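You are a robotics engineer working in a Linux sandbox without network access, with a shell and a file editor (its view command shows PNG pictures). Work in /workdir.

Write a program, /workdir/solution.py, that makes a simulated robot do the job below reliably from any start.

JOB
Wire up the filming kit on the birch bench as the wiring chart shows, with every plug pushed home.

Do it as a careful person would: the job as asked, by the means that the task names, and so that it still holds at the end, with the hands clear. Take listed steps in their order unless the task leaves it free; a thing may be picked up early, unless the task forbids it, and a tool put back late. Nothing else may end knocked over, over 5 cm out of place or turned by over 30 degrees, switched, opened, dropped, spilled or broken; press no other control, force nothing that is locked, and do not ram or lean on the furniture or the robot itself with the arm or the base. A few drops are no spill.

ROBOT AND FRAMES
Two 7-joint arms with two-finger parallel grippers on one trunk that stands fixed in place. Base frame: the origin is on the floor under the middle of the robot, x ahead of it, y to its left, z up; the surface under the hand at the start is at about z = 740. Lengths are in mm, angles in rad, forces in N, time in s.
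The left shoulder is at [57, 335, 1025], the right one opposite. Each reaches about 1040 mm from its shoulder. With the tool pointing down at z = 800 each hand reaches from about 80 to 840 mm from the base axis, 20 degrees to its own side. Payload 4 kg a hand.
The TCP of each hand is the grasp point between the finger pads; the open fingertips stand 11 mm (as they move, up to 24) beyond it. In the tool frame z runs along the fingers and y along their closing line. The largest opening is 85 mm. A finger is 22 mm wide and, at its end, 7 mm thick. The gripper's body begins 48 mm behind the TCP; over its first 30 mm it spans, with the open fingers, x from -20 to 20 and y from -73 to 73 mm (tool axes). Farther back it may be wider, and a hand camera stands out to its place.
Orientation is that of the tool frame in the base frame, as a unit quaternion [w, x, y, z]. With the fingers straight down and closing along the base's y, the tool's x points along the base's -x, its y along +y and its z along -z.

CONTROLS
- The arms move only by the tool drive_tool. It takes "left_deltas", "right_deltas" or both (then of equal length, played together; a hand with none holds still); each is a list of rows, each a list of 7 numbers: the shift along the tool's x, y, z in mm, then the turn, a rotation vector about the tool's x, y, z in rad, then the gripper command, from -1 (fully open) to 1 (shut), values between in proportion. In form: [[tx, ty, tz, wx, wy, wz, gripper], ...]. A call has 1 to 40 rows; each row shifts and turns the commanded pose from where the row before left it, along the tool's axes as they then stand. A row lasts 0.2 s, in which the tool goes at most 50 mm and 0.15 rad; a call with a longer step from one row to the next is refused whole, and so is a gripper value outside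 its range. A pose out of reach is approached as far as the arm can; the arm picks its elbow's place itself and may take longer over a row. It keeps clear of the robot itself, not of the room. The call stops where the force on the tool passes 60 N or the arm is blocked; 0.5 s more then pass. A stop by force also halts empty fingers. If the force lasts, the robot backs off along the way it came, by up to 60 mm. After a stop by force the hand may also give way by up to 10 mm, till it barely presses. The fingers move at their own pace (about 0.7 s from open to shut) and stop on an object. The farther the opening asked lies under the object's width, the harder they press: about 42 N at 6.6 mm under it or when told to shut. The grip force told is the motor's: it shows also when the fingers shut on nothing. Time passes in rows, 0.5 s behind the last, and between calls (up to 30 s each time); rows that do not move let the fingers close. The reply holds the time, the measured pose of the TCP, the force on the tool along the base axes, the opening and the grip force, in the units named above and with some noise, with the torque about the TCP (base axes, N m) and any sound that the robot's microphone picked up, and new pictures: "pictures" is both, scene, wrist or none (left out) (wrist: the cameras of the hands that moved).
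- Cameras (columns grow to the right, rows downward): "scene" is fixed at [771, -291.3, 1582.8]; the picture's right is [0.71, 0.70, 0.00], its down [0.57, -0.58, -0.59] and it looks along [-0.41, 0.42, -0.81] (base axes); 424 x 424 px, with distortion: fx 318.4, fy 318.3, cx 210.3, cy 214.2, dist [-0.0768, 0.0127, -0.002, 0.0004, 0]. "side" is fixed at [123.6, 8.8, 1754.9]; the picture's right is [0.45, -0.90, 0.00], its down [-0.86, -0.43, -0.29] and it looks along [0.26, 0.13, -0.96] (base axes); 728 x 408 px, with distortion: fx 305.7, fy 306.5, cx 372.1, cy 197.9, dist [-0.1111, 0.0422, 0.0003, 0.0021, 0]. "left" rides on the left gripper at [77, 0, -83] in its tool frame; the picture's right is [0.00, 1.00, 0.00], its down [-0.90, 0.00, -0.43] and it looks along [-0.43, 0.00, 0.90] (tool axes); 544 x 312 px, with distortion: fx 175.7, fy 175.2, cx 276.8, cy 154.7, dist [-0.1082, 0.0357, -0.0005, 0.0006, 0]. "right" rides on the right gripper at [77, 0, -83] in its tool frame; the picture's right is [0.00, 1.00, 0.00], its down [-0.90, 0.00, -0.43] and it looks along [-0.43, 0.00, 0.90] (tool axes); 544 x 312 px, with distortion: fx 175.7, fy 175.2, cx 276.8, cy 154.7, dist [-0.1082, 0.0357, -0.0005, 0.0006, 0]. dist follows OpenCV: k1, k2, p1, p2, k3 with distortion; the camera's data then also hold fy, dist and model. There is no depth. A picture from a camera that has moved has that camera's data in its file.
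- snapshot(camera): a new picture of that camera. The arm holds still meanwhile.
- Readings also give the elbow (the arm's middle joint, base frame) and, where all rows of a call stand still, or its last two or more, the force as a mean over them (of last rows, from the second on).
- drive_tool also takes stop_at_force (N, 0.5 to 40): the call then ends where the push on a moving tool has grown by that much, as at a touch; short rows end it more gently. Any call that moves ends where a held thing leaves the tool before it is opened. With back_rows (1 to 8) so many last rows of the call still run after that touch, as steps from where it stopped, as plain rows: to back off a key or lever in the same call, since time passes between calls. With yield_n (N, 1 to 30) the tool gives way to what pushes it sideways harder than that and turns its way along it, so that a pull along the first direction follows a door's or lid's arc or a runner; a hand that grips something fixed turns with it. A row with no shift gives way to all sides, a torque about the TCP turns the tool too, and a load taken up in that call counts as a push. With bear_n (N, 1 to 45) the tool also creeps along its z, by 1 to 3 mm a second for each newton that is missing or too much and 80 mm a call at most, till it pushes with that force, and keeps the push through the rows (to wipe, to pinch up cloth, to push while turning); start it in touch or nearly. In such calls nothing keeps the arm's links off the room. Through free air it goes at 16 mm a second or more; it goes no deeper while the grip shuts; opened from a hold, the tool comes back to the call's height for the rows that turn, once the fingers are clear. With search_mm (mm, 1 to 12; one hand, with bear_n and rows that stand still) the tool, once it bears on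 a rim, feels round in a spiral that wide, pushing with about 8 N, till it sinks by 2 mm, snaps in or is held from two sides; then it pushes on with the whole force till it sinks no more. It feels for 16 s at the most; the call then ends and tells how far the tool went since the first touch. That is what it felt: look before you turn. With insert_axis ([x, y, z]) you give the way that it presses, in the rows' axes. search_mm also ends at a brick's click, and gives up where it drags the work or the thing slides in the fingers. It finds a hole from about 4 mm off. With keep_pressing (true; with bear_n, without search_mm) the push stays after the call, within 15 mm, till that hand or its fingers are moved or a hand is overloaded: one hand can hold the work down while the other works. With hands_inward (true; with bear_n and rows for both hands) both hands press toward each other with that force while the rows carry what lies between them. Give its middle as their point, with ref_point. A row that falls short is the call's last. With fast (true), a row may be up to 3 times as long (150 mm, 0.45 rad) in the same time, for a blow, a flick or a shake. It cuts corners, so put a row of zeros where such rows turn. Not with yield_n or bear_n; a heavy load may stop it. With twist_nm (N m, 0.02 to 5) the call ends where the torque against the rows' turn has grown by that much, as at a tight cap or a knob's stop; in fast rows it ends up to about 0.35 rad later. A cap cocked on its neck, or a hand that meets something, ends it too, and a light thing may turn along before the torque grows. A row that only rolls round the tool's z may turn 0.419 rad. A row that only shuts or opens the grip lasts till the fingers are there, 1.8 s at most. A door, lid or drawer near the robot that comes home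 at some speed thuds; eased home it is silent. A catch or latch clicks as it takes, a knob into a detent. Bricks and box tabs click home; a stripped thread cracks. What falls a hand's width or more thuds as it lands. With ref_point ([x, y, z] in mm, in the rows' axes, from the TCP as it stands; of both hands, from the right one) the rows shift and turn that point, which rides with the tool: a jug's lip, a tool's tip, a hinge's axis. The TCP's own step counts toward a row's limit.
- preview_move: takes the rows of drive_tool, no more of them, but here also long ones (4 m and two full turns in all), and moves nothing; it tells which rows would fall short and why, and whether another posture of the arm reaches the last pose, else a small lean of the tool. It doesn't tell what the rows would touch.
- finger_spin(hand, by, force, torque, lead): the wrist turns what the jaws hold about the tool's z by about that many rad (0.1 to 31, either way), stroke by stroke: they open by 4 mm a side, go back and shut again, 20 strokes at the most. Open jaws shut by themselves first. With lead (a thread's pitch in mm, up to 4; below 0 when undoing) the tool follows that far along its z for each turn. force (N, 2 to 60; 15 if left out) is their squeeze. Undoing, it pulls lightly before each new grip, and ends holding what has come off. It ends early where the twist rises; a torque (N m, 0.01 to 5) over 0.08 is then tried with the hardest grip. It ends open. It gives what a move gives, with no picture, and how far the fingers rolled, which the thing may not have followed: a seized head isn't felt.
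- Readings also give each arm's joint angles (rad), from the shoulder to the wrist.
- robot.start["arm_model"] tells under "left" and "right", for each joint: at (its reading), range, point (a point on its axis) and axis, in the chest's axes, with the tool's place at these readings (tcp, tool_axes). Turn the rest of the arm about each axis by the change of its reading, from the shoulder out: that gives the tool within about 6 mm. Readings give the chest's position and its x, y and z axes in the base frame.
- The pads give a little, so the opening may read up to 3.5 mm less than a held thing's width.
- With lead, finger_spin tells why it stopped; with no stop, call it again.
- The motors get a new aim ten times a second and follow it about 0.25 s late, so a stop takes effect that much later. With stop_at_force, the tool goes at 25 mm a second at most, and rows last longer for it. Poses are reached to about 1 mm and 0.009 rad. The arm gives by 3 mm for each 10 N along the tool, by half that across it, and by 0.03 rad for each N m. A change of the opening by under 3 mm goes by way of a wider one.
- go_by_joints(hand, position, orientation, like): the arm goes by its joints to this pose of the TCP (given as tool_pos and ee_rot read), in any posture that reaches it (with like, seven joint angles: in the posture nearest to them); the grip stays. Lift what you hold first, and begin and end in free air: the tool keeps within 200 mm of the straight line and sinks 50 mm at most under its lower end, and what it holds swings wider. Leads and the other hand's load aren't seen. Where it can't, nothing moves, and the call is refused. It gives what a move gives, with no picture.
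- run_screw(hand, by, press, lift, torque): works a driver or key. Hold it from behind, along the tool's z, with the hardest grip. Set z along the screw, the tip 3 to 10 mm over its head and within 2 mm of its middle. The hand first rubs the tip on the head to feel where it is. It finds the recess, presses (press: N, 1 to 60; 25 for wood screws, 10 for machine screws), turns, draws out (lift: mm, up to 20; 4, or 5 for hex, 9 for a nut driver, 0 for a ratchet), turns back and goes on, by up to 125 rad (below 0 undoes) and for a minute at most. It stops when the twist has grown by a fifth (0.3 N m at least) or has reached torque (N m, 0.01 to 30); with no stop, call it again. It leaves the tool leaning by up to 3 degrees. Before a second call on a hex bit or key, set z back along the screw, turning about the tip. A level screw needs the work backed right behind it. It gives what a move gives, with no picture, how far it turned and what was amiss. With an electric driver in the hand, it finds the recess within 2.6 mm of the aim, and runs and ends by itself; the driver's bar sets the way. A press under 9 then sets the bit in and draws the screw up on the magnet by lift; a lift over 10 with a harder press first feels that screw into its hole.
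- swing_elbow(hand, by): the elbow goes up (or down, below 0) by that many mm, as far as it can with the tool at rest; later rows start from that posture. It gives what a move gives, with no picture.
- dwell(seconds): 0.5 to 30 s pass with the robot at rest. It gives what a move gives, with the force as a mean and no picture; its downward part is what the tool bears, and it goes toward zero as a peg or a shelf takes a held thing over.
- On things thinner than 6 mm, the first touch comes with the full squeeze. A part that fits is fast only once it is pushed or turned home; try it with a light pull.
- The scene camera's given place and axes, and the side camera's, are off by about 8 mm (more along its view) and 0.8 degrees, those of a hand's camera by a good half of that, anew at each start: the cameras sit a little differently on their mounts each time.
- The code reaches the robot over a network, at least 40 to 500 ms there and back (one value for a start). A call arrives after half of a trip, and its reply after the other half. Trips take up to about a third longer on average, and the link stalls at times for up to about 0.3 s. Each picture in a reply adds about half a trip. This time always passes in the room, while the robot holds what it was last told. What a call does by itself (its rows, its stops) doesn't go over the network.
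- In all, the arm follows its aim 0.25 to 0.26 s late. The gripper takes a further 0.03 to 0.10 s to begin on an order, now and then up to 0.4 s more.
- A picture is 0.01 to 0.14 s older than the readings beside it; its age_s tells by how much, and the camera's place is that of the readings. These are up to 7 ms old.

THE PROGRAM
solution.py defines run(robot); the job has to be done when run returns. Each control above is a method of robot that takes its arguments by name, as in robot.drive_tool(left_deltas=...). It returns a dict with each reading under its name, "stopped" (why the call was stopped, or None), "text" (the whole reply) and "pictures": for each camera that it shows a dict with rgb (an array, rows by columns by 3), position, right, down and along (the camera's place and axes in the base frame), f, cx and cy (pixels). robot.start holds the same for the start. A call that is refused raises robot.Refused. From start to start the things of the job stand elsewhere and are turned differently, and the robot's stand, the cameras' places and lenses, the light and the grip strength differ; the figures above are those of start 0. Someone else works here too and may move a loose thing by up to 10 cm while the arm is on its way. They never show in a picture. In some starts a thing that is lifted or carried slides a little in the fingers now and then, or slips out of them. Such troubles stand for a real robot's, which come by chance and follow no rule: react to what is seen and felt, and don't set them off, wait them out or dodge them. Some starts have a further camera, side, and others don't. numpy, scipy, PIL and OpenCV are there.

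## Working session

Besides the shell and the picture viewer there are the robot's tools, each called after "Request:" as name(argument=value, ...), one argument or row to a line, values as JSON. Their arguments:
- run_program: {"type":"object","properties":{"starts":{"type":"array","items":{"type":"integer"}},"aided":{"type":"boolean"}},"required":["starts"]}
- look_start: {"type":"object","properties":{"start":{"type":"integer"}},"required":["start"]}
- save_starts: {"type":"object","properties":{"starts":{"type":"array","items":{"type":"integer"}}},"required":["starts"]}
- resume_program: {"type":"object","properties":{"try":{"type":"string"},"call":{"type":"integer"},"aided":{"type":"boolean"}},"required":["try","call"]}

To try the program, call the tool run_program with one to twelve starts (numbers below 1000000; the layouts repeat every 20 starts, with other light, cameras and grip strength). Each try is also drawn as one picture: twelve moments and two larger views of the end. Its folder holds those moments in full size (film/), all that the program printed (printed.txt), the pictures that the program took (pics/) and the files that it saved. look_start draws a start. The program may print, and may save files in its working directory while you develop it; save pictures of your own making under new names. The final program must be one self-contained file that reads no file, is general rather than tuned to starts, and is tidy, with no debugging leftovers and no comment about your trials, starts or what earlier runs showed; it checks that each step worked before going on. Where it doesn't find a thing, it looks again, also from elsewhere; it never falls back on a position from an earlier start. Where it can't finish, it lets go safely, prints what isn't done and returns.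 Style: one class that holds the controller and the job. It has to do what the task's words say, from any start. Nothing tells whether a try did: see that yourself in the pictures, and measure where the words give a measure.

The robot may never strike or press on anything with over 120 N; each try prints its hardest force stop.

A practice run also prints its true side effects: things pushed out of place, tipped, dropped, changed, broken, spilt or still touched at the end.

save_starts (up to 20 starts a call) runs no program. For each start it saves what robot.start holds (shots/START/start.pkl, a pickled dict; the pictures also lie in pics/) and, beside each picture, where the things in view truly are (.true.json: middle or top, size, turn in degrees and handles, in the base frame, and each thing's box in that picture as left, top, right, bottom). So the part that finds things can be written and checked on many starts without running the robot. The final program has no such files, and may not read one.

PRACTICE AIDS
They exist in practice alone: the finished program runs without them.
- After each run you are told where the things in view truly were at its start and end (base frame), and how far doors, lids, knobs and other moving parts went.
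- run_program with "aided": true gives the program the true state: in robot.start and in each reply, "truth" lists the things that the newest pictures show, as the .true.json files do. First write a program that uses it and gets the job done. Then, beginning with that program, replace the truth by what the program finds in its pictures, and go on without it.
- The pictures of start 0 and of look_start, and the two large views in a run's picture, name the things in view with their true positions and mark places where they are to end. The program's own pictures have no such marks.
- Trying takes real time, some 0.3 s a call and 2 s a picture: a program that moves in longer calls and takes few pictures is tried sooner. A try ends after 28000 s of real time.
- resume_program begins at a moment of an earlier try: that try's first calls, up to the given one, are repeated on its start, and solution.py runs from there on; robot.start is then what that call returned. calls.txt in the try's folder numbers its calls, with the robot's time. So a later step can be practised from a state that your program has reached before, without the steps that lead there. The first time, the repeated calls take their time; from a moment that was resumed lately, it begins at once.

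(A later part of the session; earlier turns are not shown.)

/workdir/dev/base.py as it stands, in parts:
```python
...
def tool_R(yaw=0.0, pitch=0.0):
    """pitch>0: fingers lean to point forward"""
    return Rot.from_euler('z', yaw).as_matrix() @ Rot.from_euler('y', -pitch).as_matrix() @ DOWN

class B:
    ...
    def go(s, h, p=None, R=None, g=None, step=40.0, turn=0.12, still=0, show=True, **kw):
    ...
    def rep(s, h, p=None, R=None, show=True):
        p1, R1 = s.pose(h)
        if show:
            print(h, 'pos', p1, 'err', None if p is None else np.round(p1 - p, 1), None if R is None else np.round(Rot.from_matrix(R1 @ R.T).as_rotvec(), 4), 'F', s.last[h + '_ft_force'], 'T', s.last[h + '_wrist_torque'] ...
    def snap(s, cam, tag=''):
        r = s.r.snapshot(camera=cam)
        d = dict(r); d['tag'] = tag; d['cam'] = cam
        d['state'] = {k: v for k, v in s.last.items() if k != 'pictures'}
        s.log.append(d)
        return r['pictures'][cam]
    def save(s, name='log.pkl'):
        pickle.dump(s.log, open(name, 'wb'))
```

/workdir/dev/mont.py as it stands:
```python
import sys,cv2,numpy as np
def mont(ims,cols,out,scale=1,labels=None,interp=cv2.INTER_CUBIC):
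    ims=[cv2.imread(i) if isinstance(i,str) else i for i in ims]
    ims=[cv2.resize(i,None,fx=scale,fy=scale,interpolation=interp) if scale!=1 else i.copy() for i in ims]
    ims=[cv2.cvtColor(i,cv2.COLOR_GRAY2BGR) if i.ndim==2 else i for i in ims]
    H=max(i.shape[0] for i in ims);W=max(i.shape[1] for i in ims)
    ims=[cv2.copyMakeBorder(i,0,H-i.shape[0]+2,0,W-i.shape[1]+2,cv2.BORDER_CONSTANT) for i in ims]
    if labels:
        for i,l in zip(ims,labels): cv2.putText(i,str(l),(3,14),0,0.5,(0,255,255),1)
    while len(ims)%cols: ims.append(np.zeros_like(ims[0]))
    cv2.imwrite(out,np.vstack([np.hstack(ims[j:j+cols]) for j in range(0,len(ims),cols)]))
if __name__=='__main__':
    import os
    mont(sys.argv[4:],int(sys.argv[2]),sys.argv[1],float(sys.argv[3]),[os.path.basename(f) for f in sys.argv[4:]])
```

View /workdir/v/a.png

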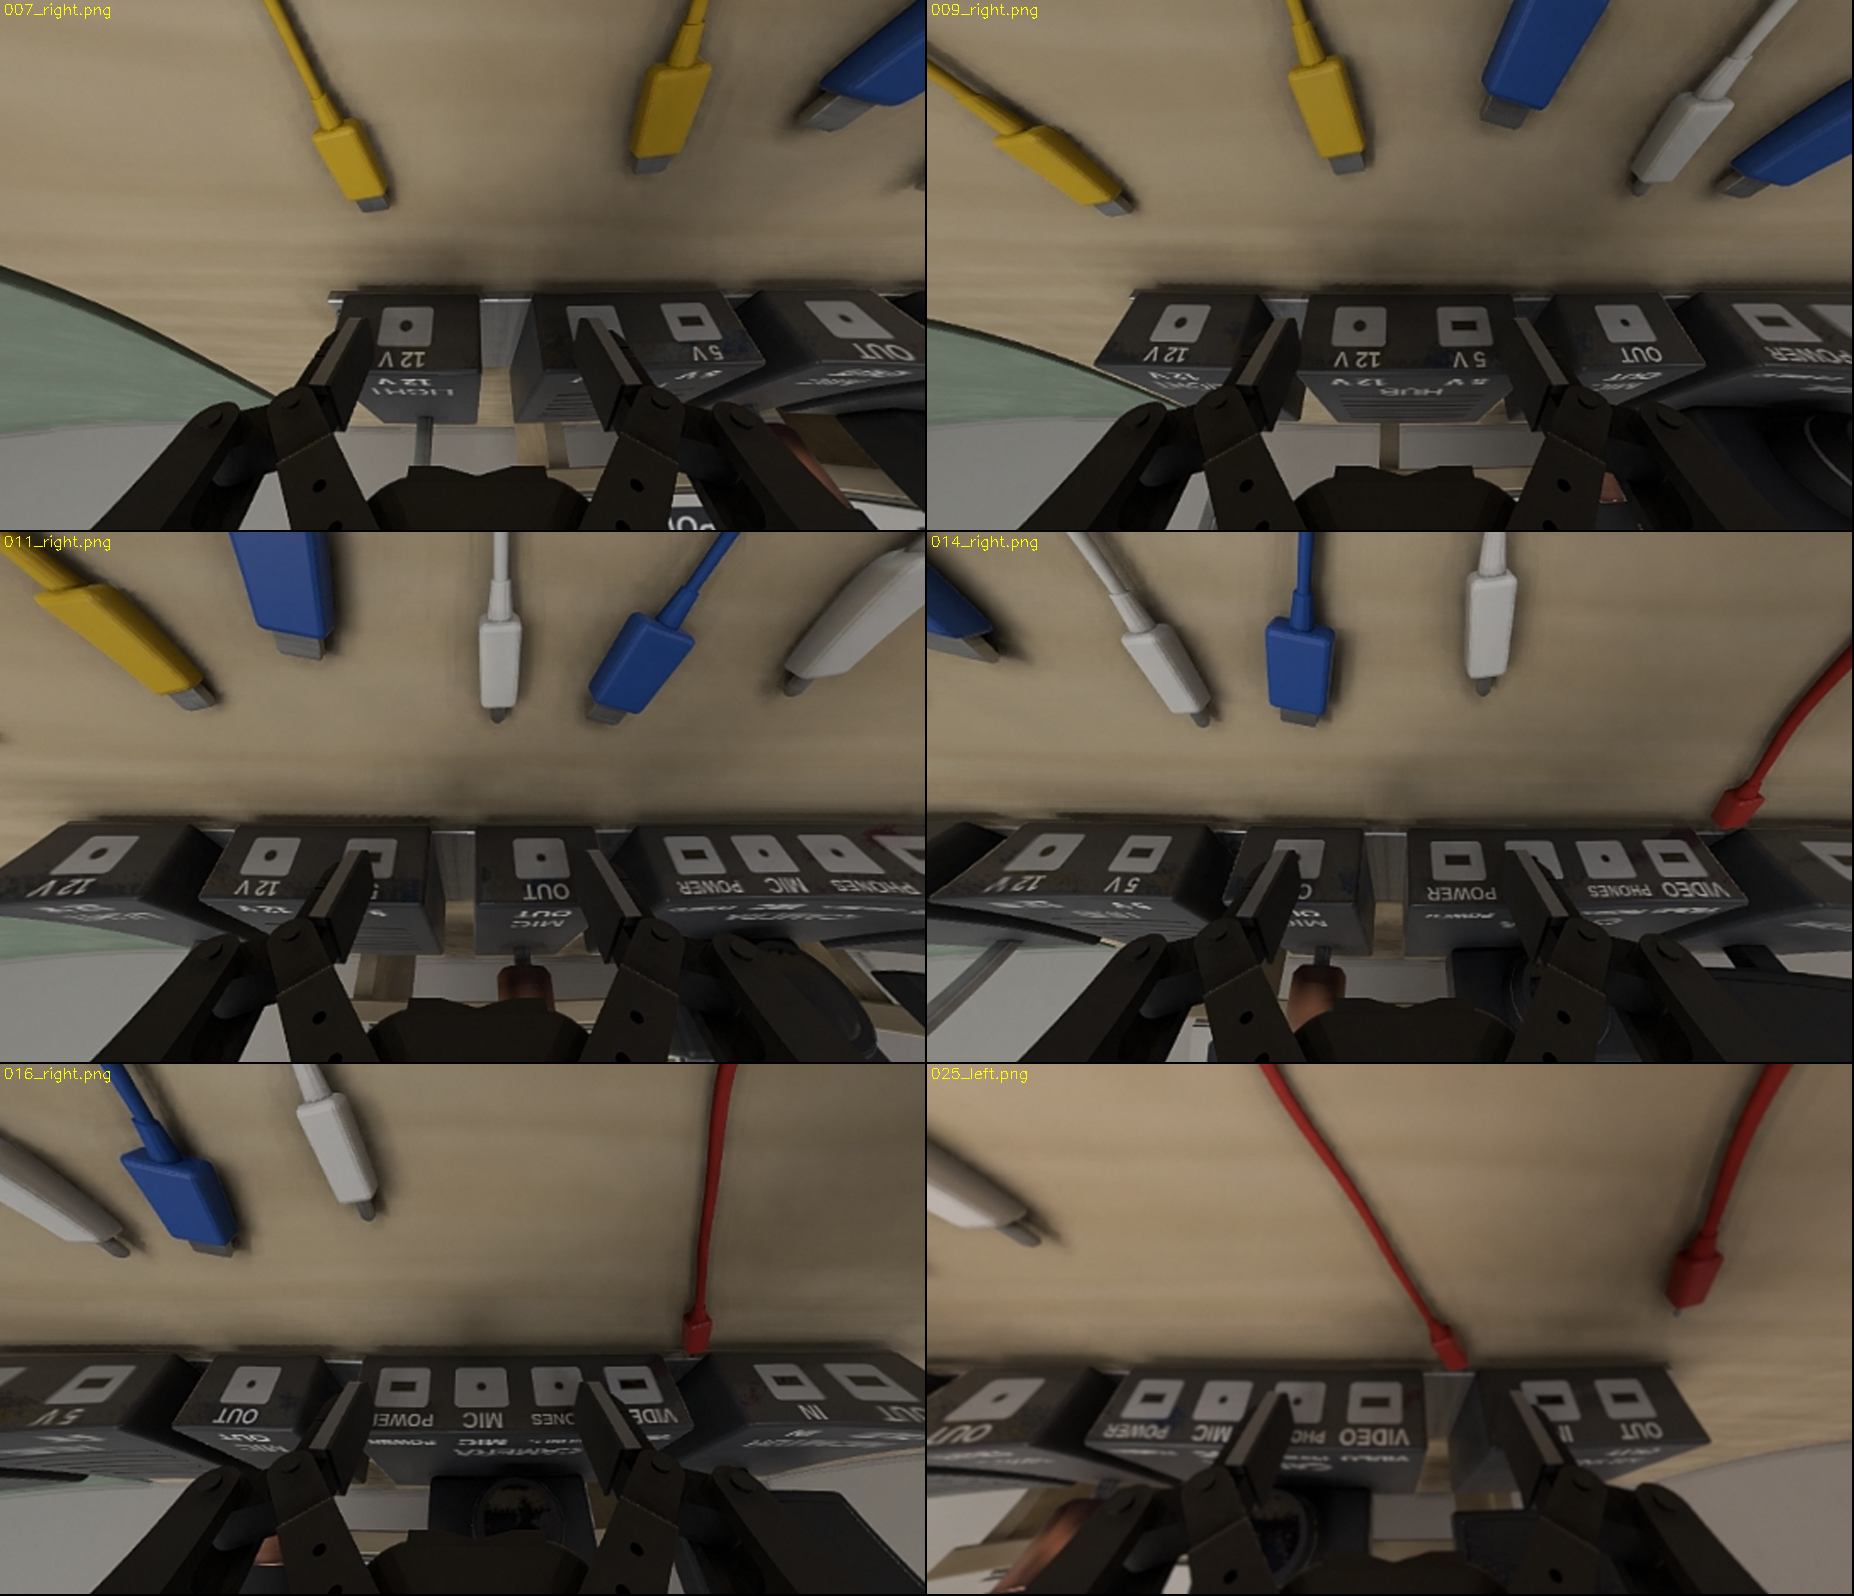

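View /workdir/v/b.png

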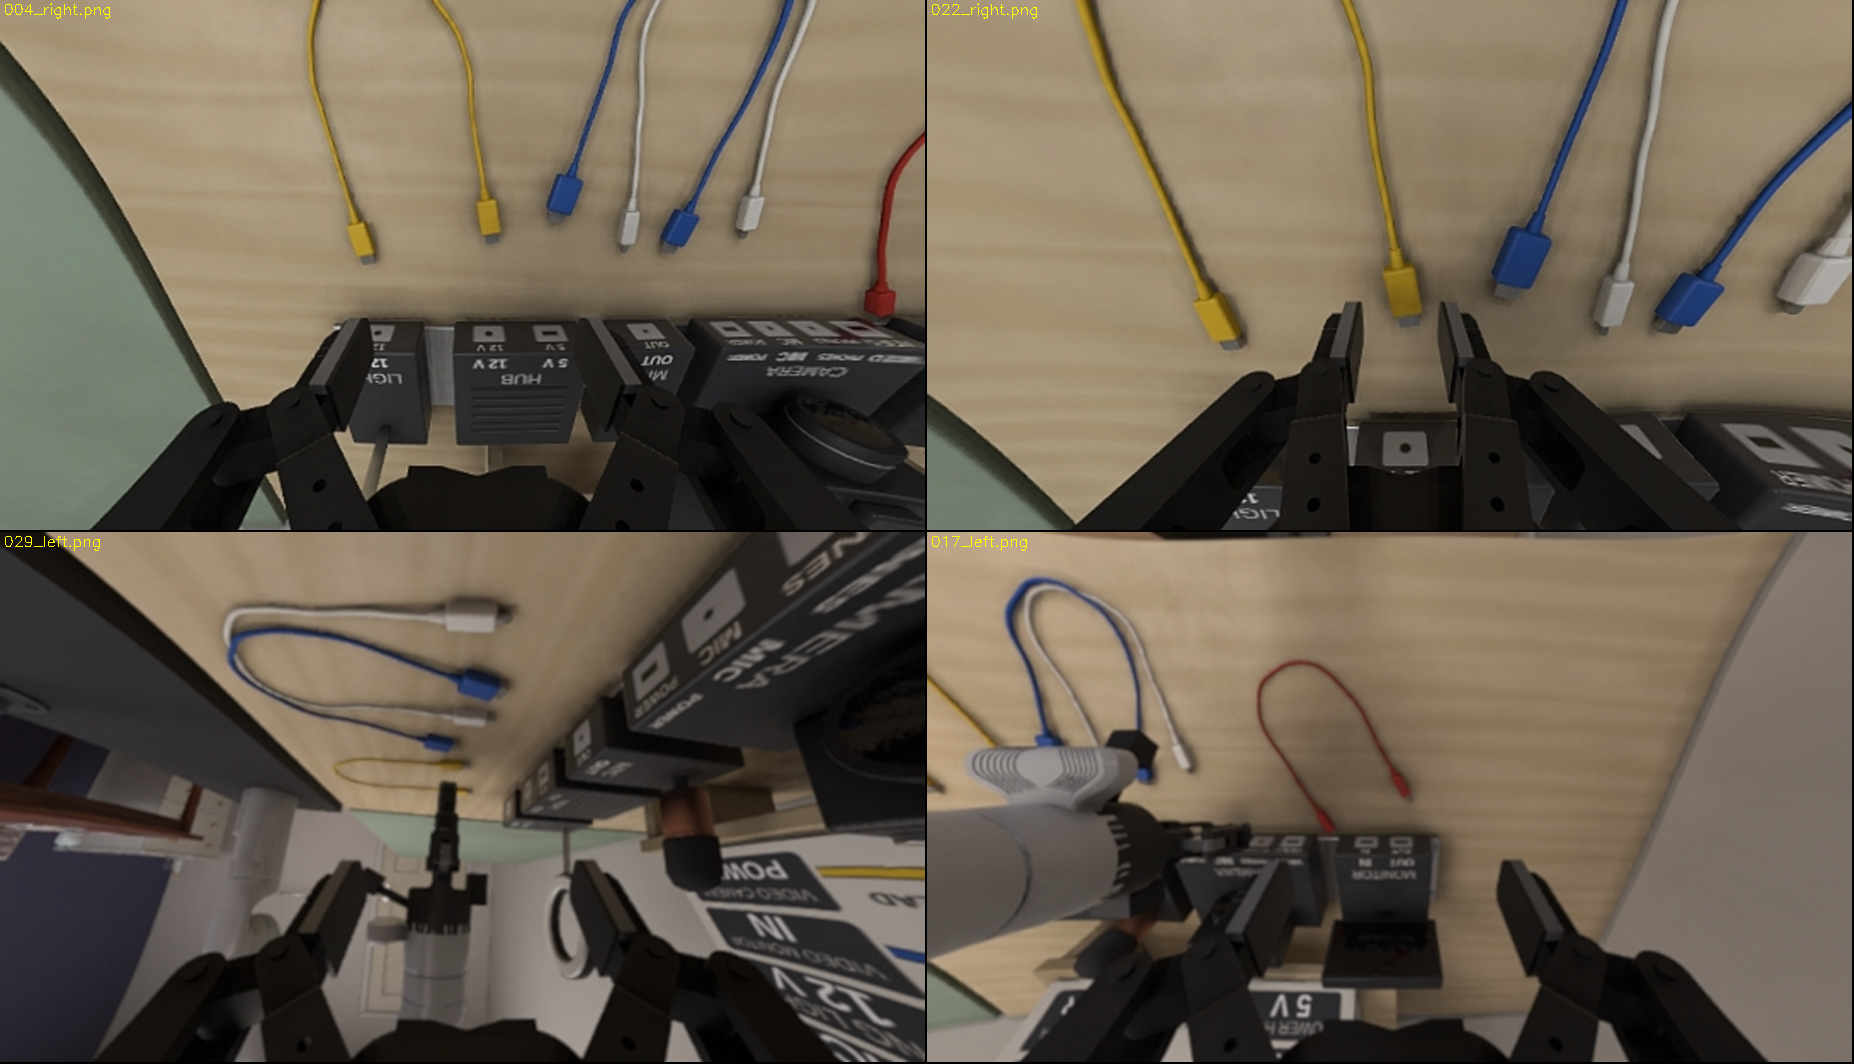

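```bash
cd /workdir; cat > dev/cam.py <<'EOF'
import numpy as np, cv2
class Cam:
    def __init__(s,p):
        s.p=np.array(p['position'],float); s.R=np.array([p['right'],p['down'],p['along']],float).T
        u,_,vt=np.linalg.svd(s.R); s.R=u@vt
        s.K=np.array([[p['f'],0,p['cx']],[0,p['fy'],p['cy']],[0,0,1]]); s.d=np.array(p['dist'],float); s.rgb=p.get('rgb')
    def proj(s,P):
        P=np.asarray(P,float); q=(P-s.p)@s.R; x=q[...,0]/q[...,2]; y=q[...,1]/q[...,2]
        k1,k2,p1,p2,k3=s.d; r2=x*x+y*y; g=1+r2*(k1+r2*(k2+r2*k3))
        return np.stack([s.K[0,0]*(x*g+2*p1*x*y+p2*(r2+2*x*x))+s.K[0,2], s.K[1,1]*(y*g+p1*(r2+2*y*y)+2*p2*x*y)+s.K[1,2]],-1)
    def ray(s,uv):
        n=cv2.undistortPointsIter(np.asarray(uv,float).reshape(-1,1,2),s.K,s.d,None,None,(3,50,1e-9)).reshape(-1,2)
        d=np.c_[n,np.ones(len(n))]@s.R.T
        return d/np.linalg.norm(d,axis=1,keepdims=True)
    def warp(s,o,a,b,w,h,interp=cv2.INTER_CUBIC):
        u,v=np.meshgrid(np.arange(w),np.arange(h))
        uv=s.proj(np.array(o)+u[...,None]*np.array(a)+v[...,None]*np.array(b)).astype(np.float32)
        return cv2.remap(s.rgb,uv[...,0],uv[...,1],interp)
EOF
python3 -c "
import pickle,sys,numpy as np,cv2
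sys.path.insert(0,'dev')
from cam import *
from mont import mont
for i in range(0,20,3):
    s=pickle.load(open(f'shots/{i}/start.pkl','rb'))
    for c in ['left','right']:
        p=s['pictures'][c]; print(i,c,p['f'],p['fy'],p['cx'],p['cy'],p['dist'])
L=pickle.load(open('runs/002_start0/log.pkl','rb'))
cs=[Cam(l['pictures'][l['cam']]) for l in L]
print([l['cam'] for l in L]); print(L[1]['taken'])
def tri(obs):
    A=np.zeros((3,3));b=np.zeros(3)
    for i,uv in obs:
        d=cs[i].ray(np.array(uv)/1.7)[0];M=np.eye(3)-np.outer(d,d);A+=M;b+=M@cs[i].p
    return np.linalg.solve(A,b)
print(tri([(1,(405,325)),(2,(1181-927,322)),(3,(98,855-532))]))
print(tri([(2,(1624-927,322)),(3,(541,857-532)),(5,(251,1385-1064))]))
ims=[cs[i].warp([533,420,800],[0,-0.4,0],[0,0,-0.4],1600,180)[...,::-1] for i in [1,2,3,4,5,10]]
mont(ims,1,'v/a.png')
"
```

```text
0 left 175.7 175.2 276.8 154.7 [-0.1082  0.0357 -0.0005  0.0006  0.    ]
0 right 175.7 175.2 276.8 154.7 [-0.1082  0.0357 -0.0005  0.0006  0.    ]
3 left 175.7 175.2 276.8 154.7 [-0.1082  0.0357 -0.0005  0.0006  0.    ]
3 right 175.7 175.2 276.8 154.7 [-0.1082  0.0357 -0.0005  0.0006  0.    ]
6 left 175.7 175.2 276.8 154.7 [-0.1082  0.0357 -0.0005  0.0006  0.    ]
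6 right 175.7 175.2 276.8 154.7 [-0.1082  0.0357 -0.0005  0.0006  0.    ]
9 left 175.7 175.2 276.8 154.7 [-0.1082  0.0357 -0.0005  0.0006  0.    ]
9 right 175.7 175.2 276.8 154.7 [-0.1082  0.0357 -0.0005  0.0006  0.    ]
12 left 175.7 175.2 276.8 154.7 [-0.1082  0.0357 -0.0005  0.0006  0.    ]
12 right 175.7 175.2 276.8 154.7 [-0.1082  0.0357 -0.0005  0.0006  0.    ]
15 left 175.7 175.2 276.8 154.7 [-0.1082  0.0357 -0.0005  0.0006  0.    ]
15 right 175.7 175.2 276.8 154.7 [-0.1082  0.0357 -0.0005  0.0006  0.    ]
18 left 175.7 175.2 276.8 154.7 [-0.1082  0.0357 -0.0005  0.0006  0.    ]
18 right 175.7 175.2 276.8 154.7 [-0.1082  0.0357 -0.0005  0.0006  0.    ]
['right', 'right', 'right', 'right', 'right', 'right', 'left', 'side', 'scene', 'right', 'left', 'left']

[ 519.71085284 -174.62573423  767.47278687]
[519.70203455  76.11053009 767.42039444]
```

View /workdir/v/a.png

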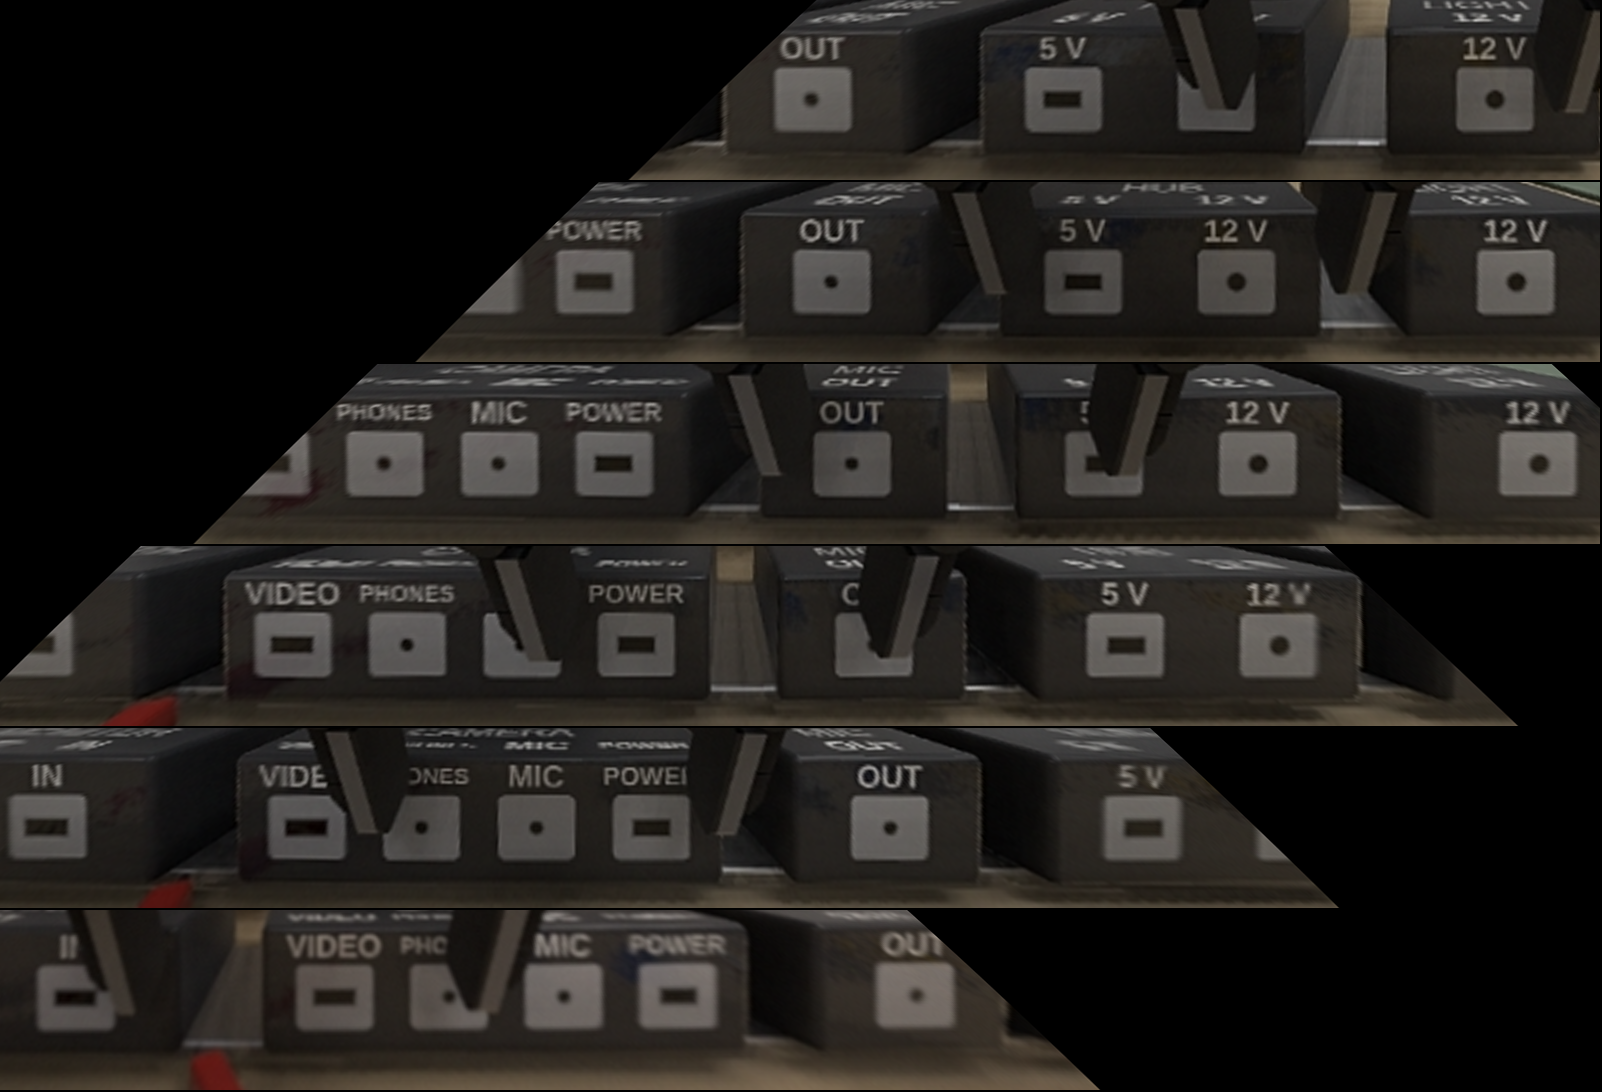

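```bash
cd /workdir; cat > dev/e2.py <<'EOF'
def run(robot):
    b = B(robot)
    def view(h, c, yaw, pitch, roll=0):
        R = Rot.from_euler('x', roll).as_matrix() @ tool_R(yaw, pitch)
        b.go(h, np.array(c) - R @ np.array([77, 0, -83.]), R, still=1)
        b.snap(h, 'cal')
    try:
        b.go('left', [380, 430, 1000], tool_R(0, 0))
        b.go('right', [380, -88, 950], tool_R(0, 0))
        for c, yaw, pitch in [([330, -60, 930], 0, 0), ([350, -100, 850], 0.5, 0.4), ([350, 0, 850], -0.5, 0.4), ([370, 60, 870], 0, 0.0), ([330, 100, 830], 0, 0.55), ([350, 120, 880], 0.6, 0.1), ([350, 50, 880], -0.6, 0.1),([360,-100,850],0,0.25)]:
            view('right', c, yaw, pitch)
        b.go('right', [380, -260, 850], tool_R(0, 0))
        for c, yaw, pitch in [([330, 260, 930], 0, 0), ([350, 200, 850], 0.5, 0.4), ([350, 350, 850], -0.5, 0.4), ([370, 260, 870], 0, 0.0), ([330, 150, 830], 0, 0.55), ([350, 220, 880], 0.6, 0.1), ([350, 250, 880], -0.6, 0.1),([360,330,850],0,0.25)]:
            view('left', c, yaw, pitch)
        h = 'right'
        print('zero rows')
        for i in range(3):
            b.last = robot.drive_tool(right_deltas=[[0, 0, 0, 0, 0, 0, -1]] * 2); b.rep(h)
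        for d in [0.3, 0.3, 0.3, 1, 1, -0.3, -0.3, -1, -1]:
            b.last = robot.drive_tool(right_deltas=[[0, d, 0, 0, 0, 0, -1]]); print(d, end=' '); b.rep(h)
        print('iterate')
        for i in range(4):
            b.go(h, [420, -280, 790], tool_R(0, 0))
        for g, pitch in [(1, 0), (0.7, 0), (0.4, 0), (0, 0), (0.7, 0.3)]:
            b.go(h, [420, -280, 775], tool_R(0, pitch), g=g, still=3)
            b.snap(h, 'fing')
            r = b.go(h, [420, -280, 745], tool_R(0, pitch), step=1.5, stop_at_force=3)
            print(r['text'][:300] if g == 1 else '')
            b.go(h, [420, -280, 775], tool_R(0, pitch))
    finally:
        b.save()
EOF
cat dev/base.py dev/e2.py > solution.py
```

```text
(no output)
```

Request:
run_program(
  starts=[0],
)

```text
start 0: the program ran to its end; ended at 86 s after 71 calls; force stops 0; side effects: none; picture: runs/003_start0/film.png
truly, at the start (base frame, mm): red lead middle [372.0, 325.0, 743.0]; red plug middle [449.0, 428.0, 746.0], turned -62.0 degrees; red plug middle [501.0, 329.0, 746.0], turned -62.0 degrees; white lead middle [300.0, 89.0, 743.0]; white plug middle [406.0, 157.0, 746.0], turned -82.0 degrees; white plug middle [420.0, 47.0, 746.0], turned -87.0 degrees; blue lead middle [296.0, 69.0, 744.0]; blue plug middle [420.0, 95.0, 746.0], turned -104.0 degrees; blue plug middle [392.0, -13.0, 746.0], turned -104.0 degrees; yellow lead middle [310.0, -149.0, 742.0]; yellow plug middle [412.0, -75.0, 745.0], turned -80.0 degrees; yellow plug middle [431.0, -185.0, 745.0], turned -80.0 degrees; wiring chart middle [787.0, 158.0, 978.0], turned -89.0 degrees
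truly, at the end (base frame, mm): red lead middle [372.0, 325.0, 743.0]; red plug middle [449.0, 428.0, 746.0], turned -62.0 degrees; red plug middle [501.0, 329.0, 746.0], turned -62.0 degrees; white lead middle [300.0, 89.0, 743.0]; white plug middle [406.0, 157.0, 746.0], turned -82.0 degrees; white plug middle [420.0, 47.0, 746.0], turned -87.0 degrees; blue lead middle [296.0, 69.0, 744.0]; blue plug middle [420.0, 95.0, 746.0], turned -104.0 degrees; blue plug middle [392.0, -13.0, 746.0], turned -104.0 degrees; yellow lead middle [310.0, -149.0, 742.0]; yellow plug middle [412.0, -75.0, 745.0], turned -80.0 degrees; yellow plug middle [431.0, -185.0, 745.0], turned -80.0 degrees; wiring chart middle [787.0, 158.0, 978.0], turned -89.0 degrees
  0.002 0.008] F [-0.4, -0.2, -0.2] T [0.01, -0.05, 0.02] open 0.2 33.9 stop None t 65.6
right pos [ 420.7 -280.7  774.9] err [ 0.7 -0.7 -0.1] [ 0.     0.    -0.004] F [0.5, 0.0, -0.2] T [0.0, -0.02, 0.01] open 12.8 0.0 stop None t 67.1
right pos [ 421.3 -281.3  764.2] err [ 1.3 -1.3 19.2] [ 0.     0.    -0.004] F [0.2, 0.4, 0.2] T [0.01, 0.0, -0.03] open 12.8 0.1 stop stopped in row 8 (right hand): the force on the tool changed by as much as was asked; the commanded pose now lies on the row's line, as far along as the tool got t 69.7

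right pos [ 419.  -279.3  775.9] err [-1.   0.7  0.9] [ 0.     0.    -0.002] F [0.2, -0.7, 0.4] T [0.01, -0.01, -0.02] open 12.8 0.1 stop None t 70.6
right pos [ 419.8 -280.5  774.3] err [-0.2 -0.5 -0.7] [ 0.     0.    -0.004] F [0.1, 0.2, -0.6] T [0.0, -0.05, 0.0] open 26.0 0.1 stop None t 72.0
right pos [ 420.5 -280.8  763.8] err [ 0.5 -0.8 18.8] [0.    0.    0.006] F [-0.2, -0.1, 0.1] T [-0.01, 0.02, 0.02] open 26.0 0.0 stop stopped in row 9 (right hand): the force on the tool changed by as much as was asked; the commanded pose now lies on the row's line, as far along as the tool got t 74.8

right pos [ 419.4 -279.7  775.1] err [-0.6  0.3  0.1] [ 0.    -0.002 -0.004] F [0.8, 0.9, 0.2] T [-0.01, 0.0, 0.0] open 26.0 0.0 stop None t 75.7
right pos [ 420.5 -280.4  774.7] err [ 0.5 -0.4 -0.3] [0.    0.    0.006] F [0.2, 0.0, 0.4] T [0.0, -0.05, 0.01] open 43.0 0.0 stop None t 77.1
right pos [ 419.8 -279.9  762.1] err [-0.2  0.1 17.1] [ 0.     0.    -0.004] F [-0.3, 0.4, 0.2] T [-0.01, 0.0, 0.0] open 43.0 0.1 stop stopped in row 11 (right hand): the force on the tool changed by as much as was asked; the commanded pose now lies on the row's line, as far along as the tool got t 80.2

right pos [ 419.1 -279.8  775.1] err [-0.9  0.2  0.1] [0.    0.    0.006] F [-1.2, -0.1, -0.3] T [0.01, -0.03, 0.0] open 43.0 0.0 stop None t 81.1
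right pos [ 420.5 -279.8  774.7] err [ 0.5  0.2 -0.3] [ 0.0006  0.0049 -0.004 ] F [0.2, -0.7, 1.0] T [-0.02, -0.01, -0.03] open 12.9 0.0 stop None t 83.0
right pos [ 421.  -280.   766.5] err [ 1.   0.  21.5] [ 0.0006  0.0049 -0.004 ] F [-0.3, 0.3, 1.2] T [0.0, -0.02, 0.0] open 12.9 0.1 stop stopped in row 8 (right hand): the force on the tool changed by as much as was asked; the commanded pose now lies on the row's line, as far along as the tool got t 85.5

right pos [ 418.9 -280.4  774. ] err [-1.1 -0.4 -1. ] [-0.0006 -0.0073  0.004 ] F [0.5, -0.2, 1.2] T [0.0, 0.04, -0.02] open 12.9 0.1 stop None t 86.4
```

```bash
cd /workdir; cat runs/*3_start0/printed.txt | cut -c1-230 | tail -50
```

```text
left pos [437.7 151.1 798.4] err [-1.3  1.1 -1.1] [0.0014 0.0033 0.0025] F [-0.2, 0.9, 0.2] T [-0.01, 0.0, 0.01] open 84.8 0.1 stop None t 36.6
left pos [420.7 267.7 804.7] err [ 0.6 -0.2 -0.4] [-0.0039  0.0003  0.0016] F [-0.3, 0.1, -0.5] T [-0.02, -0.03, 0.0] open 84.8 0.0 stop None t 39.1
left pos [420.  200.5 805.6] err [-0.1 -1.6  0.5] [ 0.0058 -0.0002 -0.0015] F [-0.6, -0.9, 0.0] T [-0.01, -0.02, 0.02] open 84.8 0.1 stop None t 42.6
left pos [455.3 330.4 789.2] err [0.2 0.4 0.6] [-0.0022  0.0013  0.0017] F [0.0, -0.7, 0.0] T [-0.02, -0.03, -0.08] open 84.8 0.1 stop None t 45.0
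zero rows
right pos [ 381.4 -258.7  852.4] err None None F [0.7, 0.0, 0.5] T [0.0, 0.02, -0.04] open 84.9 0.1 stop None t 46.3
right pos [ 381.4 -258.7  852.4] err None None F [0.0, -0.3, 0.8] T [-0.01, 0.02, 0.02] open 84.9 0.1 stop None t 47.4
right pos [ 381.4 -258.7  852.4] err None None F [-0.3, -0.1, -0.3] T [-0.01, 0.02, 0.01] open 84.9 0.1 stop None t 48.4
0.3 right pos [ 381.2 -258.8  851.6] err None None F [-0.5, -0.2, -0.4] T [0.0, 0.0, 0.02] open 84.9 0.1 stop None t 49.3
0.3 right pos [ 381.3 -258.7  851.7] err None None F [-1.0, -0.3, -0.1] T [-0.04, 0.02, 0.0] open 84.9 0.0 stop None t 50.3
0.3 right pos [ 381.1 -258.8  850.5] err None None F [0.7, -0.4, 0.5] T [0.01, 0.03, 0.02] open 84.9 0.2 stop None t 51.1
1 right pos [ 380.6 -257.7  850.6] err None None F [-0.3, -0.6, 0.1] T [-0.01, -0.01, -0.02] open 84.9 0.2 stop None t 52.0
1 right pos [ 380.4 -256.6  850.6] err None None F [0.3, 0.5, -0.3] T [0.0, 0.05, 0.03] open 84.9 0.1 stop None t 52.9
-0.3 right pos [ 380.5 -256.7  850.8] err None None F [-0.3, -0.1, -0.5] T [-0.01, 0.02, -0.02] open 84.9 0.1 stop None t 53.8
-0.3 right pos [ 380.5 -256.7  850.7] err None None F [0.4, 0.6, 0.8] T [-0.02, 0.02, -0.01] open 84.9 0.1 stop None t 54.6
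-1 right pos [ 380.2 -258.   850.4] err None None F [1.0, -0.7, -0.2] T [0.02, 0.0, 0.02] open 84.9 0.0 stop None t 55.5
-1 right pos [ 380.3 -257.9  850.5] err None None F [0.9, -0.1, 0.0] T [-0.01, -0.01, 0.0] open 84.9 0.1 stop None t 56.4
iterate
right pos [ 419.1 -279.6  789.1] err [-0.9  0.4 -0.9] [-0.004  0.002  0.   ] F [-0.2, 0.7, -0.1] T [-0.02, 0.0, 0.02] open 84.9 0.0 stop None t 57.6
right pos [ 419.7 -280.4  790.4] err [-0.3 -0.4  0.4] [-0.004  0.     0.   ] F [0.4, 0.2, -0.5] T [-0.03, -0.01, 0.0] open 84.9 0.0 stop None t 58.5
right pos [ 420.6 -280.4  789.9] err [ 0.6 -0.4 -0.1] [ 0.002  0.008 -0.002] F [-0.3, -0.1, 0.8] T [0.0, -0.01, 0.03] open 84.9 0.0 stop None t 59.5
right pos [ 420.4 -280.3  789.9] err [ 0.4 -0.3 -0.1] [ 0.002 -0.008  0.   ] F [0.0, -0.4, 0.0] T [-0.02, 0.01, -0.01] open 84.9 0.0 stop None t 60.4
right pos [ 419.9 -280.1  776. ] err [-0.1 -0.1  1. ] [ 0.     0.002 -0.004] F [-0.6, 0.3, 0.6] T [0.01, 0.03, 0.0] open 0.2 34.0 stop None t 61.8
right pos [ 420.  -279.9  763.9] err [ 0.   0.1 18.9] [ 0.     0.    -0.004] F [-0.5, 0.1, 0.9] T [-0.04, 0.03, -0.02] open 0.2 33.8 stop stopped in row 10 (right hand): the force on the tool changed by as much as was asked; the c
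clock: 64.8
left_tool_pos: [456.0, 330.8, 789.4]
left_ee_rot: [0.124, -0.001, 0.992, -0.001]
left_ft_force: [-0.6, 0.9, -0.1]
left_wrist_torque: [-0.03, 0.0, 0.0]
left_opening: 84.8
left_grip_force: 0.0
left_joint angles: [0.218, 0.548, 0.3, 2.274, 2.068, -0.182, 1.065]
left_elbow: [276.4, 290.2, 13
right pos [ 419.5 -279.9  774.9] err [-0.5  0.1 -0.1] [0.    0.002 0.008] F [-0.4, -0.2, -0.2] T [0.01, -0.05, 0.02] open 0.2 33.9 stop None t 65.6
right pos [ 420.7 -280.7  774.9] err [ 0.7 -0.7 -0.1] [ 0.     0.    -0.004] F [0.5, 0.0, -0.2] T [0.0, -0.02, 0.01] open 12.8 0.0 stop None t 67.1
right pos [ 421.3 -281.3  764.2] err [ 1.3 -1.3 19.2] [ 0.     0.    -0.004] F [0.2, 0.4, 0.2] T [0.01, 0.0, -0.03] open 12.8 0.1 stop stopped in row 8 (right hand): the force on the tool changed by as much as was asked; the comma

right pos [ 419.  -279.3  775.9] err [-1.   0.7  0.9] [ 0.     0.    -0.002] F [0.2, -0.7, 0.4] T [0.01, -0.01, -0.02] open 12.8 0.1 stop None t 70.6
right pos [ 419.8 -280.5  774.3] err [-0.2 -0.5 -0.7] [ 0.     0.    -0.004] F [0.1, 0.2, -0.6] T [0.0, -0.05, 0.0] open 26.0 0.1 stop None t 72.0
right pos [ 420.5 -280.8  763.8] err [ 0.5 -0.8 18.8] [0.    0.    0.006] F [-0.2, -0.1, 0.1] T [-0.01, 0.02, 0.02] open 26.0 0.0 stop stopped in row 9 (right hand): the force on the tool changed by as much as was asked; the comma

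right pos [ 419.4 -279.7  775.1] err [-0.6  0.3  0.1] [ 0.    -0.002 -0.004] F [0.8, 0.9, 0.2] T [-0.01, 0.0, 0.0] open 26.0 0.0 stop None t 75.7
right pos [ 420.5 -280.4  774.7] err [ 0.5 -0.4 -0.3] [0.    0.    0.006] F [0.2, 0.0, 0.4] T [0.0, -0.05, 0.01] open 43.0 0.0 stop None t 77.1
right pos [ 419.8 -279.9  762.1] err [-0.2  0.1 17.1] [ 0.     0.    -0.004] F [-0.3, 0.4, 0.2] T [-0.01, 0.0, 0.0] open 43.0 0.1 stop stopped in row 11 (right hand): the force on the tool changed by as much as was asked; the comm

right pos [ 419.1 -279.8  775.1] err [-0.9  0.2  0.1] [0.    0.    0.006] F [-1.2, -0.1, -0.3] T [0.01, -0.03, 0.0] open 43.0 0.0 stop None t 81.1
right pos [ 420.5 -279.8  774.7] err [ 0.5  0.2 -0.3] [ 0.0006  0.0049 -0.004 ] F [0.2, -0.7, 1.0] T [-0.02, -0.01, -0.03] open 12.9 0.0 stop None t 83.0
right pos [ 421.  -280.   766.5] err [ 1.   0.  21.5] [ 0.0006  0.0049 -0.004 ] F [-0.3, 0.3, 1.2] T [0.0, -0.02, 0.0] open 12.9 0.1 stop stopped in row 8 (right hand): the force on the tool changed by as much as was asked; the co

right pos [ 418.9 -280.4  774. ] err [-1.1 -0.4 -1. ] [-0.0006 -0.0073  0.004 ] F [0.5, -0.2, 1.2] T [0.0, 0.04, -0.02] open 12.9 0.1 stop None t 86.4
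```

```bash
cd /workdir; cat > dev/ba1.py <<'EOF'
import pickle,sys,numpy as np,cv2
sys.path.insert(0,'dev')
from cam import *
from mont import mont
from scipy.optimize import least_squares
from scipy.spatial.transform import Rotation as Rot
np.set_printoptions(precision=2,suppress=True,linewidth=200)
L=[l for l in pickle.load(open('runs/003_start0/log.pkl','rb')) if l['tag']=='cal']+[l for l in pickle.load(open('runs/002_start0/log.pkl','rb'))[:6]]
hands=[l['cam'] for l in L]
base=[Cam(l['pictures'][l['cam']]) for l in L]
P=np.array([[520,y,767.5] for y in [-174.6,-74,-18,76,163,205,247,289,384,440]],float)
HOLE=[(7,7),(7,7),(14,6),(5,5),(14,6),(5,5),(5,5),(16,6),(16,6),(16,6)]
def adj(c,e,intr=None):
    n=Cam.__new__(Cam); n.rgb=c.rgb; n.K=c.K.copy(); n.d=c.d.copy()
    n.p=c.p+c.R@e[:3]; n.R=c.R@Rot.from_rotvec(e[3:6]/100).as_matrix()
    if intr is not None:
        n.K[0,0]+=intr[0]; n.K[1,1]+=intr[1]; n.K[0,2]+=intr[2]; n.K[1,2]+=intr[3]; n.d[0]+=intr[4]/100; n.d[1]+=intr[5]/100
    return n
S=0.5
def templ(k,W=28,H=23,w=34,h=28):
    y,x=np.mgrid[-h/2:h/2+.01:S,-w/2:w/2+.01:S]
    t=np.clip((W/2-abs(x))/S+.5,0,1)*np.clip((H/2-abs(y))/S+.5,0,1)
    a,b=HOLE[k]
    t-= np.clip((a/2-np.hypot(x,y))/S+.5,0,1) if a==b else np.clip((a/2-abs(x))/S+.5,0,1)*np.clip((b/2-abs(y))/S+.5,0,1)
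    return cv2.GaussianBlur(t.astype(np.float32),(0,0),1.5)
def meas(c,k,r):
    T=templ(k); n=int(r/S); h,w=T.shape[0]+2*n,T.shape[1]+2*n
    uv=c.proj(P[k]); q=(P[k]-c.p)@c.R
    if q[2]<30 or np.hypot(*q[:2])/q[2]>1.7 or not(15<uv[0]<529 and 10<uv[1]<300): return None
    im=c.warp(P[k]+[0,(w-1)/2*S,(h-1)/2*S],[0,-S,0],[0,0,-S],w,h).astype(np.float32).mean(2)
    m=cv2.matchTemplate(im,T,cv2.TM_CCOEFF_NORMED); _,v,_,(i,j)=cv2.minMaxLoc(m)
    if v<0.9 or i in(0,2*n) or j in (0,2*n): return None
    pk=lambda a,b,c:0.5*(a-c)/(a-2*b+c)
    di=i+pk(*m[j,i-1:i+2])-n; dj=j+pk(*m[j-1:j+2,i])-n
    return c.proj(P[k]+[0,-di*S,-dj*S]),v
E={'left':np.zeros(6),'right':np.zeros(6)}; I={'left':np.zeros(6),'right':np.zeros(6)}
for it,r in enumerate([18,10,5,3,3,3]):
    obs=[]
    for i,c in enumerate(base):
        cc=adj(c,E[hands[i]],I[hands[i]])
        for k in range(10):
            m=meas(cc,k,r)
            if m: obs.append((i,k,*m))
    wi=100 if it<5 else 0.01
    def res(x):
        cs=[adj(c,x[30:36] if h=='left' else x[36:42],x[42:48] if h=='left' else x[48:54]) for c,h in zip(base,hands)]
        return np.r_[np.concatenate([cs[i].proj(x[3*k:3*k+3])-uv for i,k,uv,v in obs]),(x[:30]-P.ravel())*1e-3,x[30:42]*1e-3,x[42:]*wi]
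    o=least_squares(res,np.r_[P.ravel(),E['left'],E['right'],I['left'],I['right']],loss='soft_l1',f_scale=0.3)
    x=o.x;P=x[:30].reshape(10,3);E={'left':x[30:36],'right':x[36:42]};I={'left':x[42:48],'right':x[48:54]}
    rr=o.fun[:2*len(obs)]
    print(len(obs),'rms',rr.std(),np.median(abs(rr)),E,I if it==5 else '')
    if it>=4: print(P.T); print(np.diff(P[:,1]))
rr=rr.reshape(-1,2)
for i in range(len(base)):
    s=[j for j,o in enumerate(obs) if o[0]==i]
    if s: print(i,hands[i],len(s),rr[s].mean(0),rr[s].std(0))
acc=[]
for k in range(10):
    ims=[adj(base[i],E[hands[i]],I[hands[i]]).warp(P[k]+[0,25,32],[0,-.2,0],[0,0,-.2],251,291).astype(float) for i,kk,uv,v in obs if kk==k and np.linalg.norm(base[i].p-P[k])<220]
    acc.append(np.clip(np.mean(ims,0)*1.7,0,255).astype(np.uint8)[...,::-1].copy())
mont(acc[::-1],5,'v/a.png')
pickle.dump((P,E,I),open('dev/ba1.pkl','wb'))
EOF
python3 dev/ba1.py
```

```text
101 rms 0.18740688180368453 0.11201787042949718 {'left': array([ 0.98, -4.29, -2.7 , -0.15,  0.36,  0.3 ]), 'right': array([-0.6 ,  0.24, -5.26,  0.64,  0.2 , -0.07])} 
101 rms 0.18669298681584112 0.11172117681918792 {'left': array([ 0.99, -4.31, -2.7 , -0.15,  0.36,  0.3 ]), 'right': array([-0.6 ,  0.23, -5.27,  0.64,  0.2 , -0.07])} 
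101 rms 0.18670510751519137 0.11122868687731113 {'left': array([ 0.99, -4.31, -2.7 , -0.15,  0.36,  0.3 ]), 'right': array([-0.6 ,  0.23, -5.27,  0.64,  0.2 , -0.07])} 
101 rms 0.18670874545970956 0.11127331235582005 {'left': array([ 0.99, -4.31, -2.7 , -0.15,  0.36,  0.3 ]), 'right': array([-0.6 ,  0.23, -5.27,  0.64,  0.2 , -0.07])} 
101 rms 0.18671576340857754 0.11133731815060344 {'left': array([ 0.99, -4.31, -2.7 , -0.15,  0.36,  0.3 ]), 'right': array([-0.6 ,  0.23, -5.27,  0.64,  0.2 , -0.07])} 
[[ 515.23  515.32  515.15  515.06  515.1   514.92  514.97  515.15  515.13  514.94]
 [-174.81  -72.66  -16.6    75.49  162.69  204.46  246.57  288.69  383.91  427.86]
 [ 769.68  769.68  769.78  769.92  769.94  770.02  770.09  769.92  770.02  770.21]]
[102.16  56.06  92.08  87.21  41.77  42.1   42.13  95.22  43.96]
101 rms 0.16073858192460583 0.0925592019174104 {'left': array([ 0.41, -4.74, -2.55,  1.08,  0.23,  0.34]), 'right': array([-0.93,  0.07, -5.38,  0.66,  0.18, -0.07])} {'left': array([-1.21, -1.74, -0.71, -2.17,  0.56, -0.26]), 'right': array([ 0.14, -0.03, -0.25, -0.09,  0.18, -0.08])}
[[ 515.13  515.28  515.19  515.15  515.11  514.98  515.02  515.19  515.36  515.01]
 [-174.83  -72.72  -16.69   75.43  162.53  204.35  246.44  288.6   384.    427.86]
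 [ 769.63  769.61  769.68  769.73  769.84  769.89  769.99  769.81  769.83  769.98]]
[102.11  56.02  92.12  87.11  41.81  42.09  42.16  95.39  43.86]
0 right 5 [-0.01 -0.11] [0.04 0.06]
1 right 4 [-0.04  0.02] [0.1  0.09]
2 right 2 [0.11 0.05] [0.07 0.04]
3 right 2 [0.   0.05] [0.06 0.05]
4 right 7 [0.16 0.05] [0.1  0.08]
5 right 4 [0.25 0.09] [0.08 0.09]
6 right 4 [-0.14 -0.19] [0.14 0.08]
7 right 2 [-0.14 -0.19] [0.05 0.03]
8 left 6 [0.03 0.16] [0.08 0.08]
9 left 3 [ 0.05 -0.25] [0.07 0.06]
10 left 6 [0.05 0.08] [0.09 0.08]
11 left 5 [-0.18  0.03] [0.28 0.08]
12 left 7 [ 0.01 -0.09] [0.13 0.05]
13 left 5 [-0.1  -0.06] [0.31 0.15]
14 left 4 [0.03 0.04] [0.17 0.07]
15 left 3 [ 0.04 -0.02] [0.14 0.01]
16 right 6 [-0.05  0.  ] [0.03 0.06]
17 right 3 [ 0.09 -0.08] [0.05 0.05]
18 right 5 [0.03 0.23] [0.11 0.07]
19 right 6 [-0.1   0.23] [0.1  0.11]
20 right 5 [ 0.07 -0.12] [0.21 0.03]
21 right 7 [-0.14 -0.1 ] [0.14 0.08]
```

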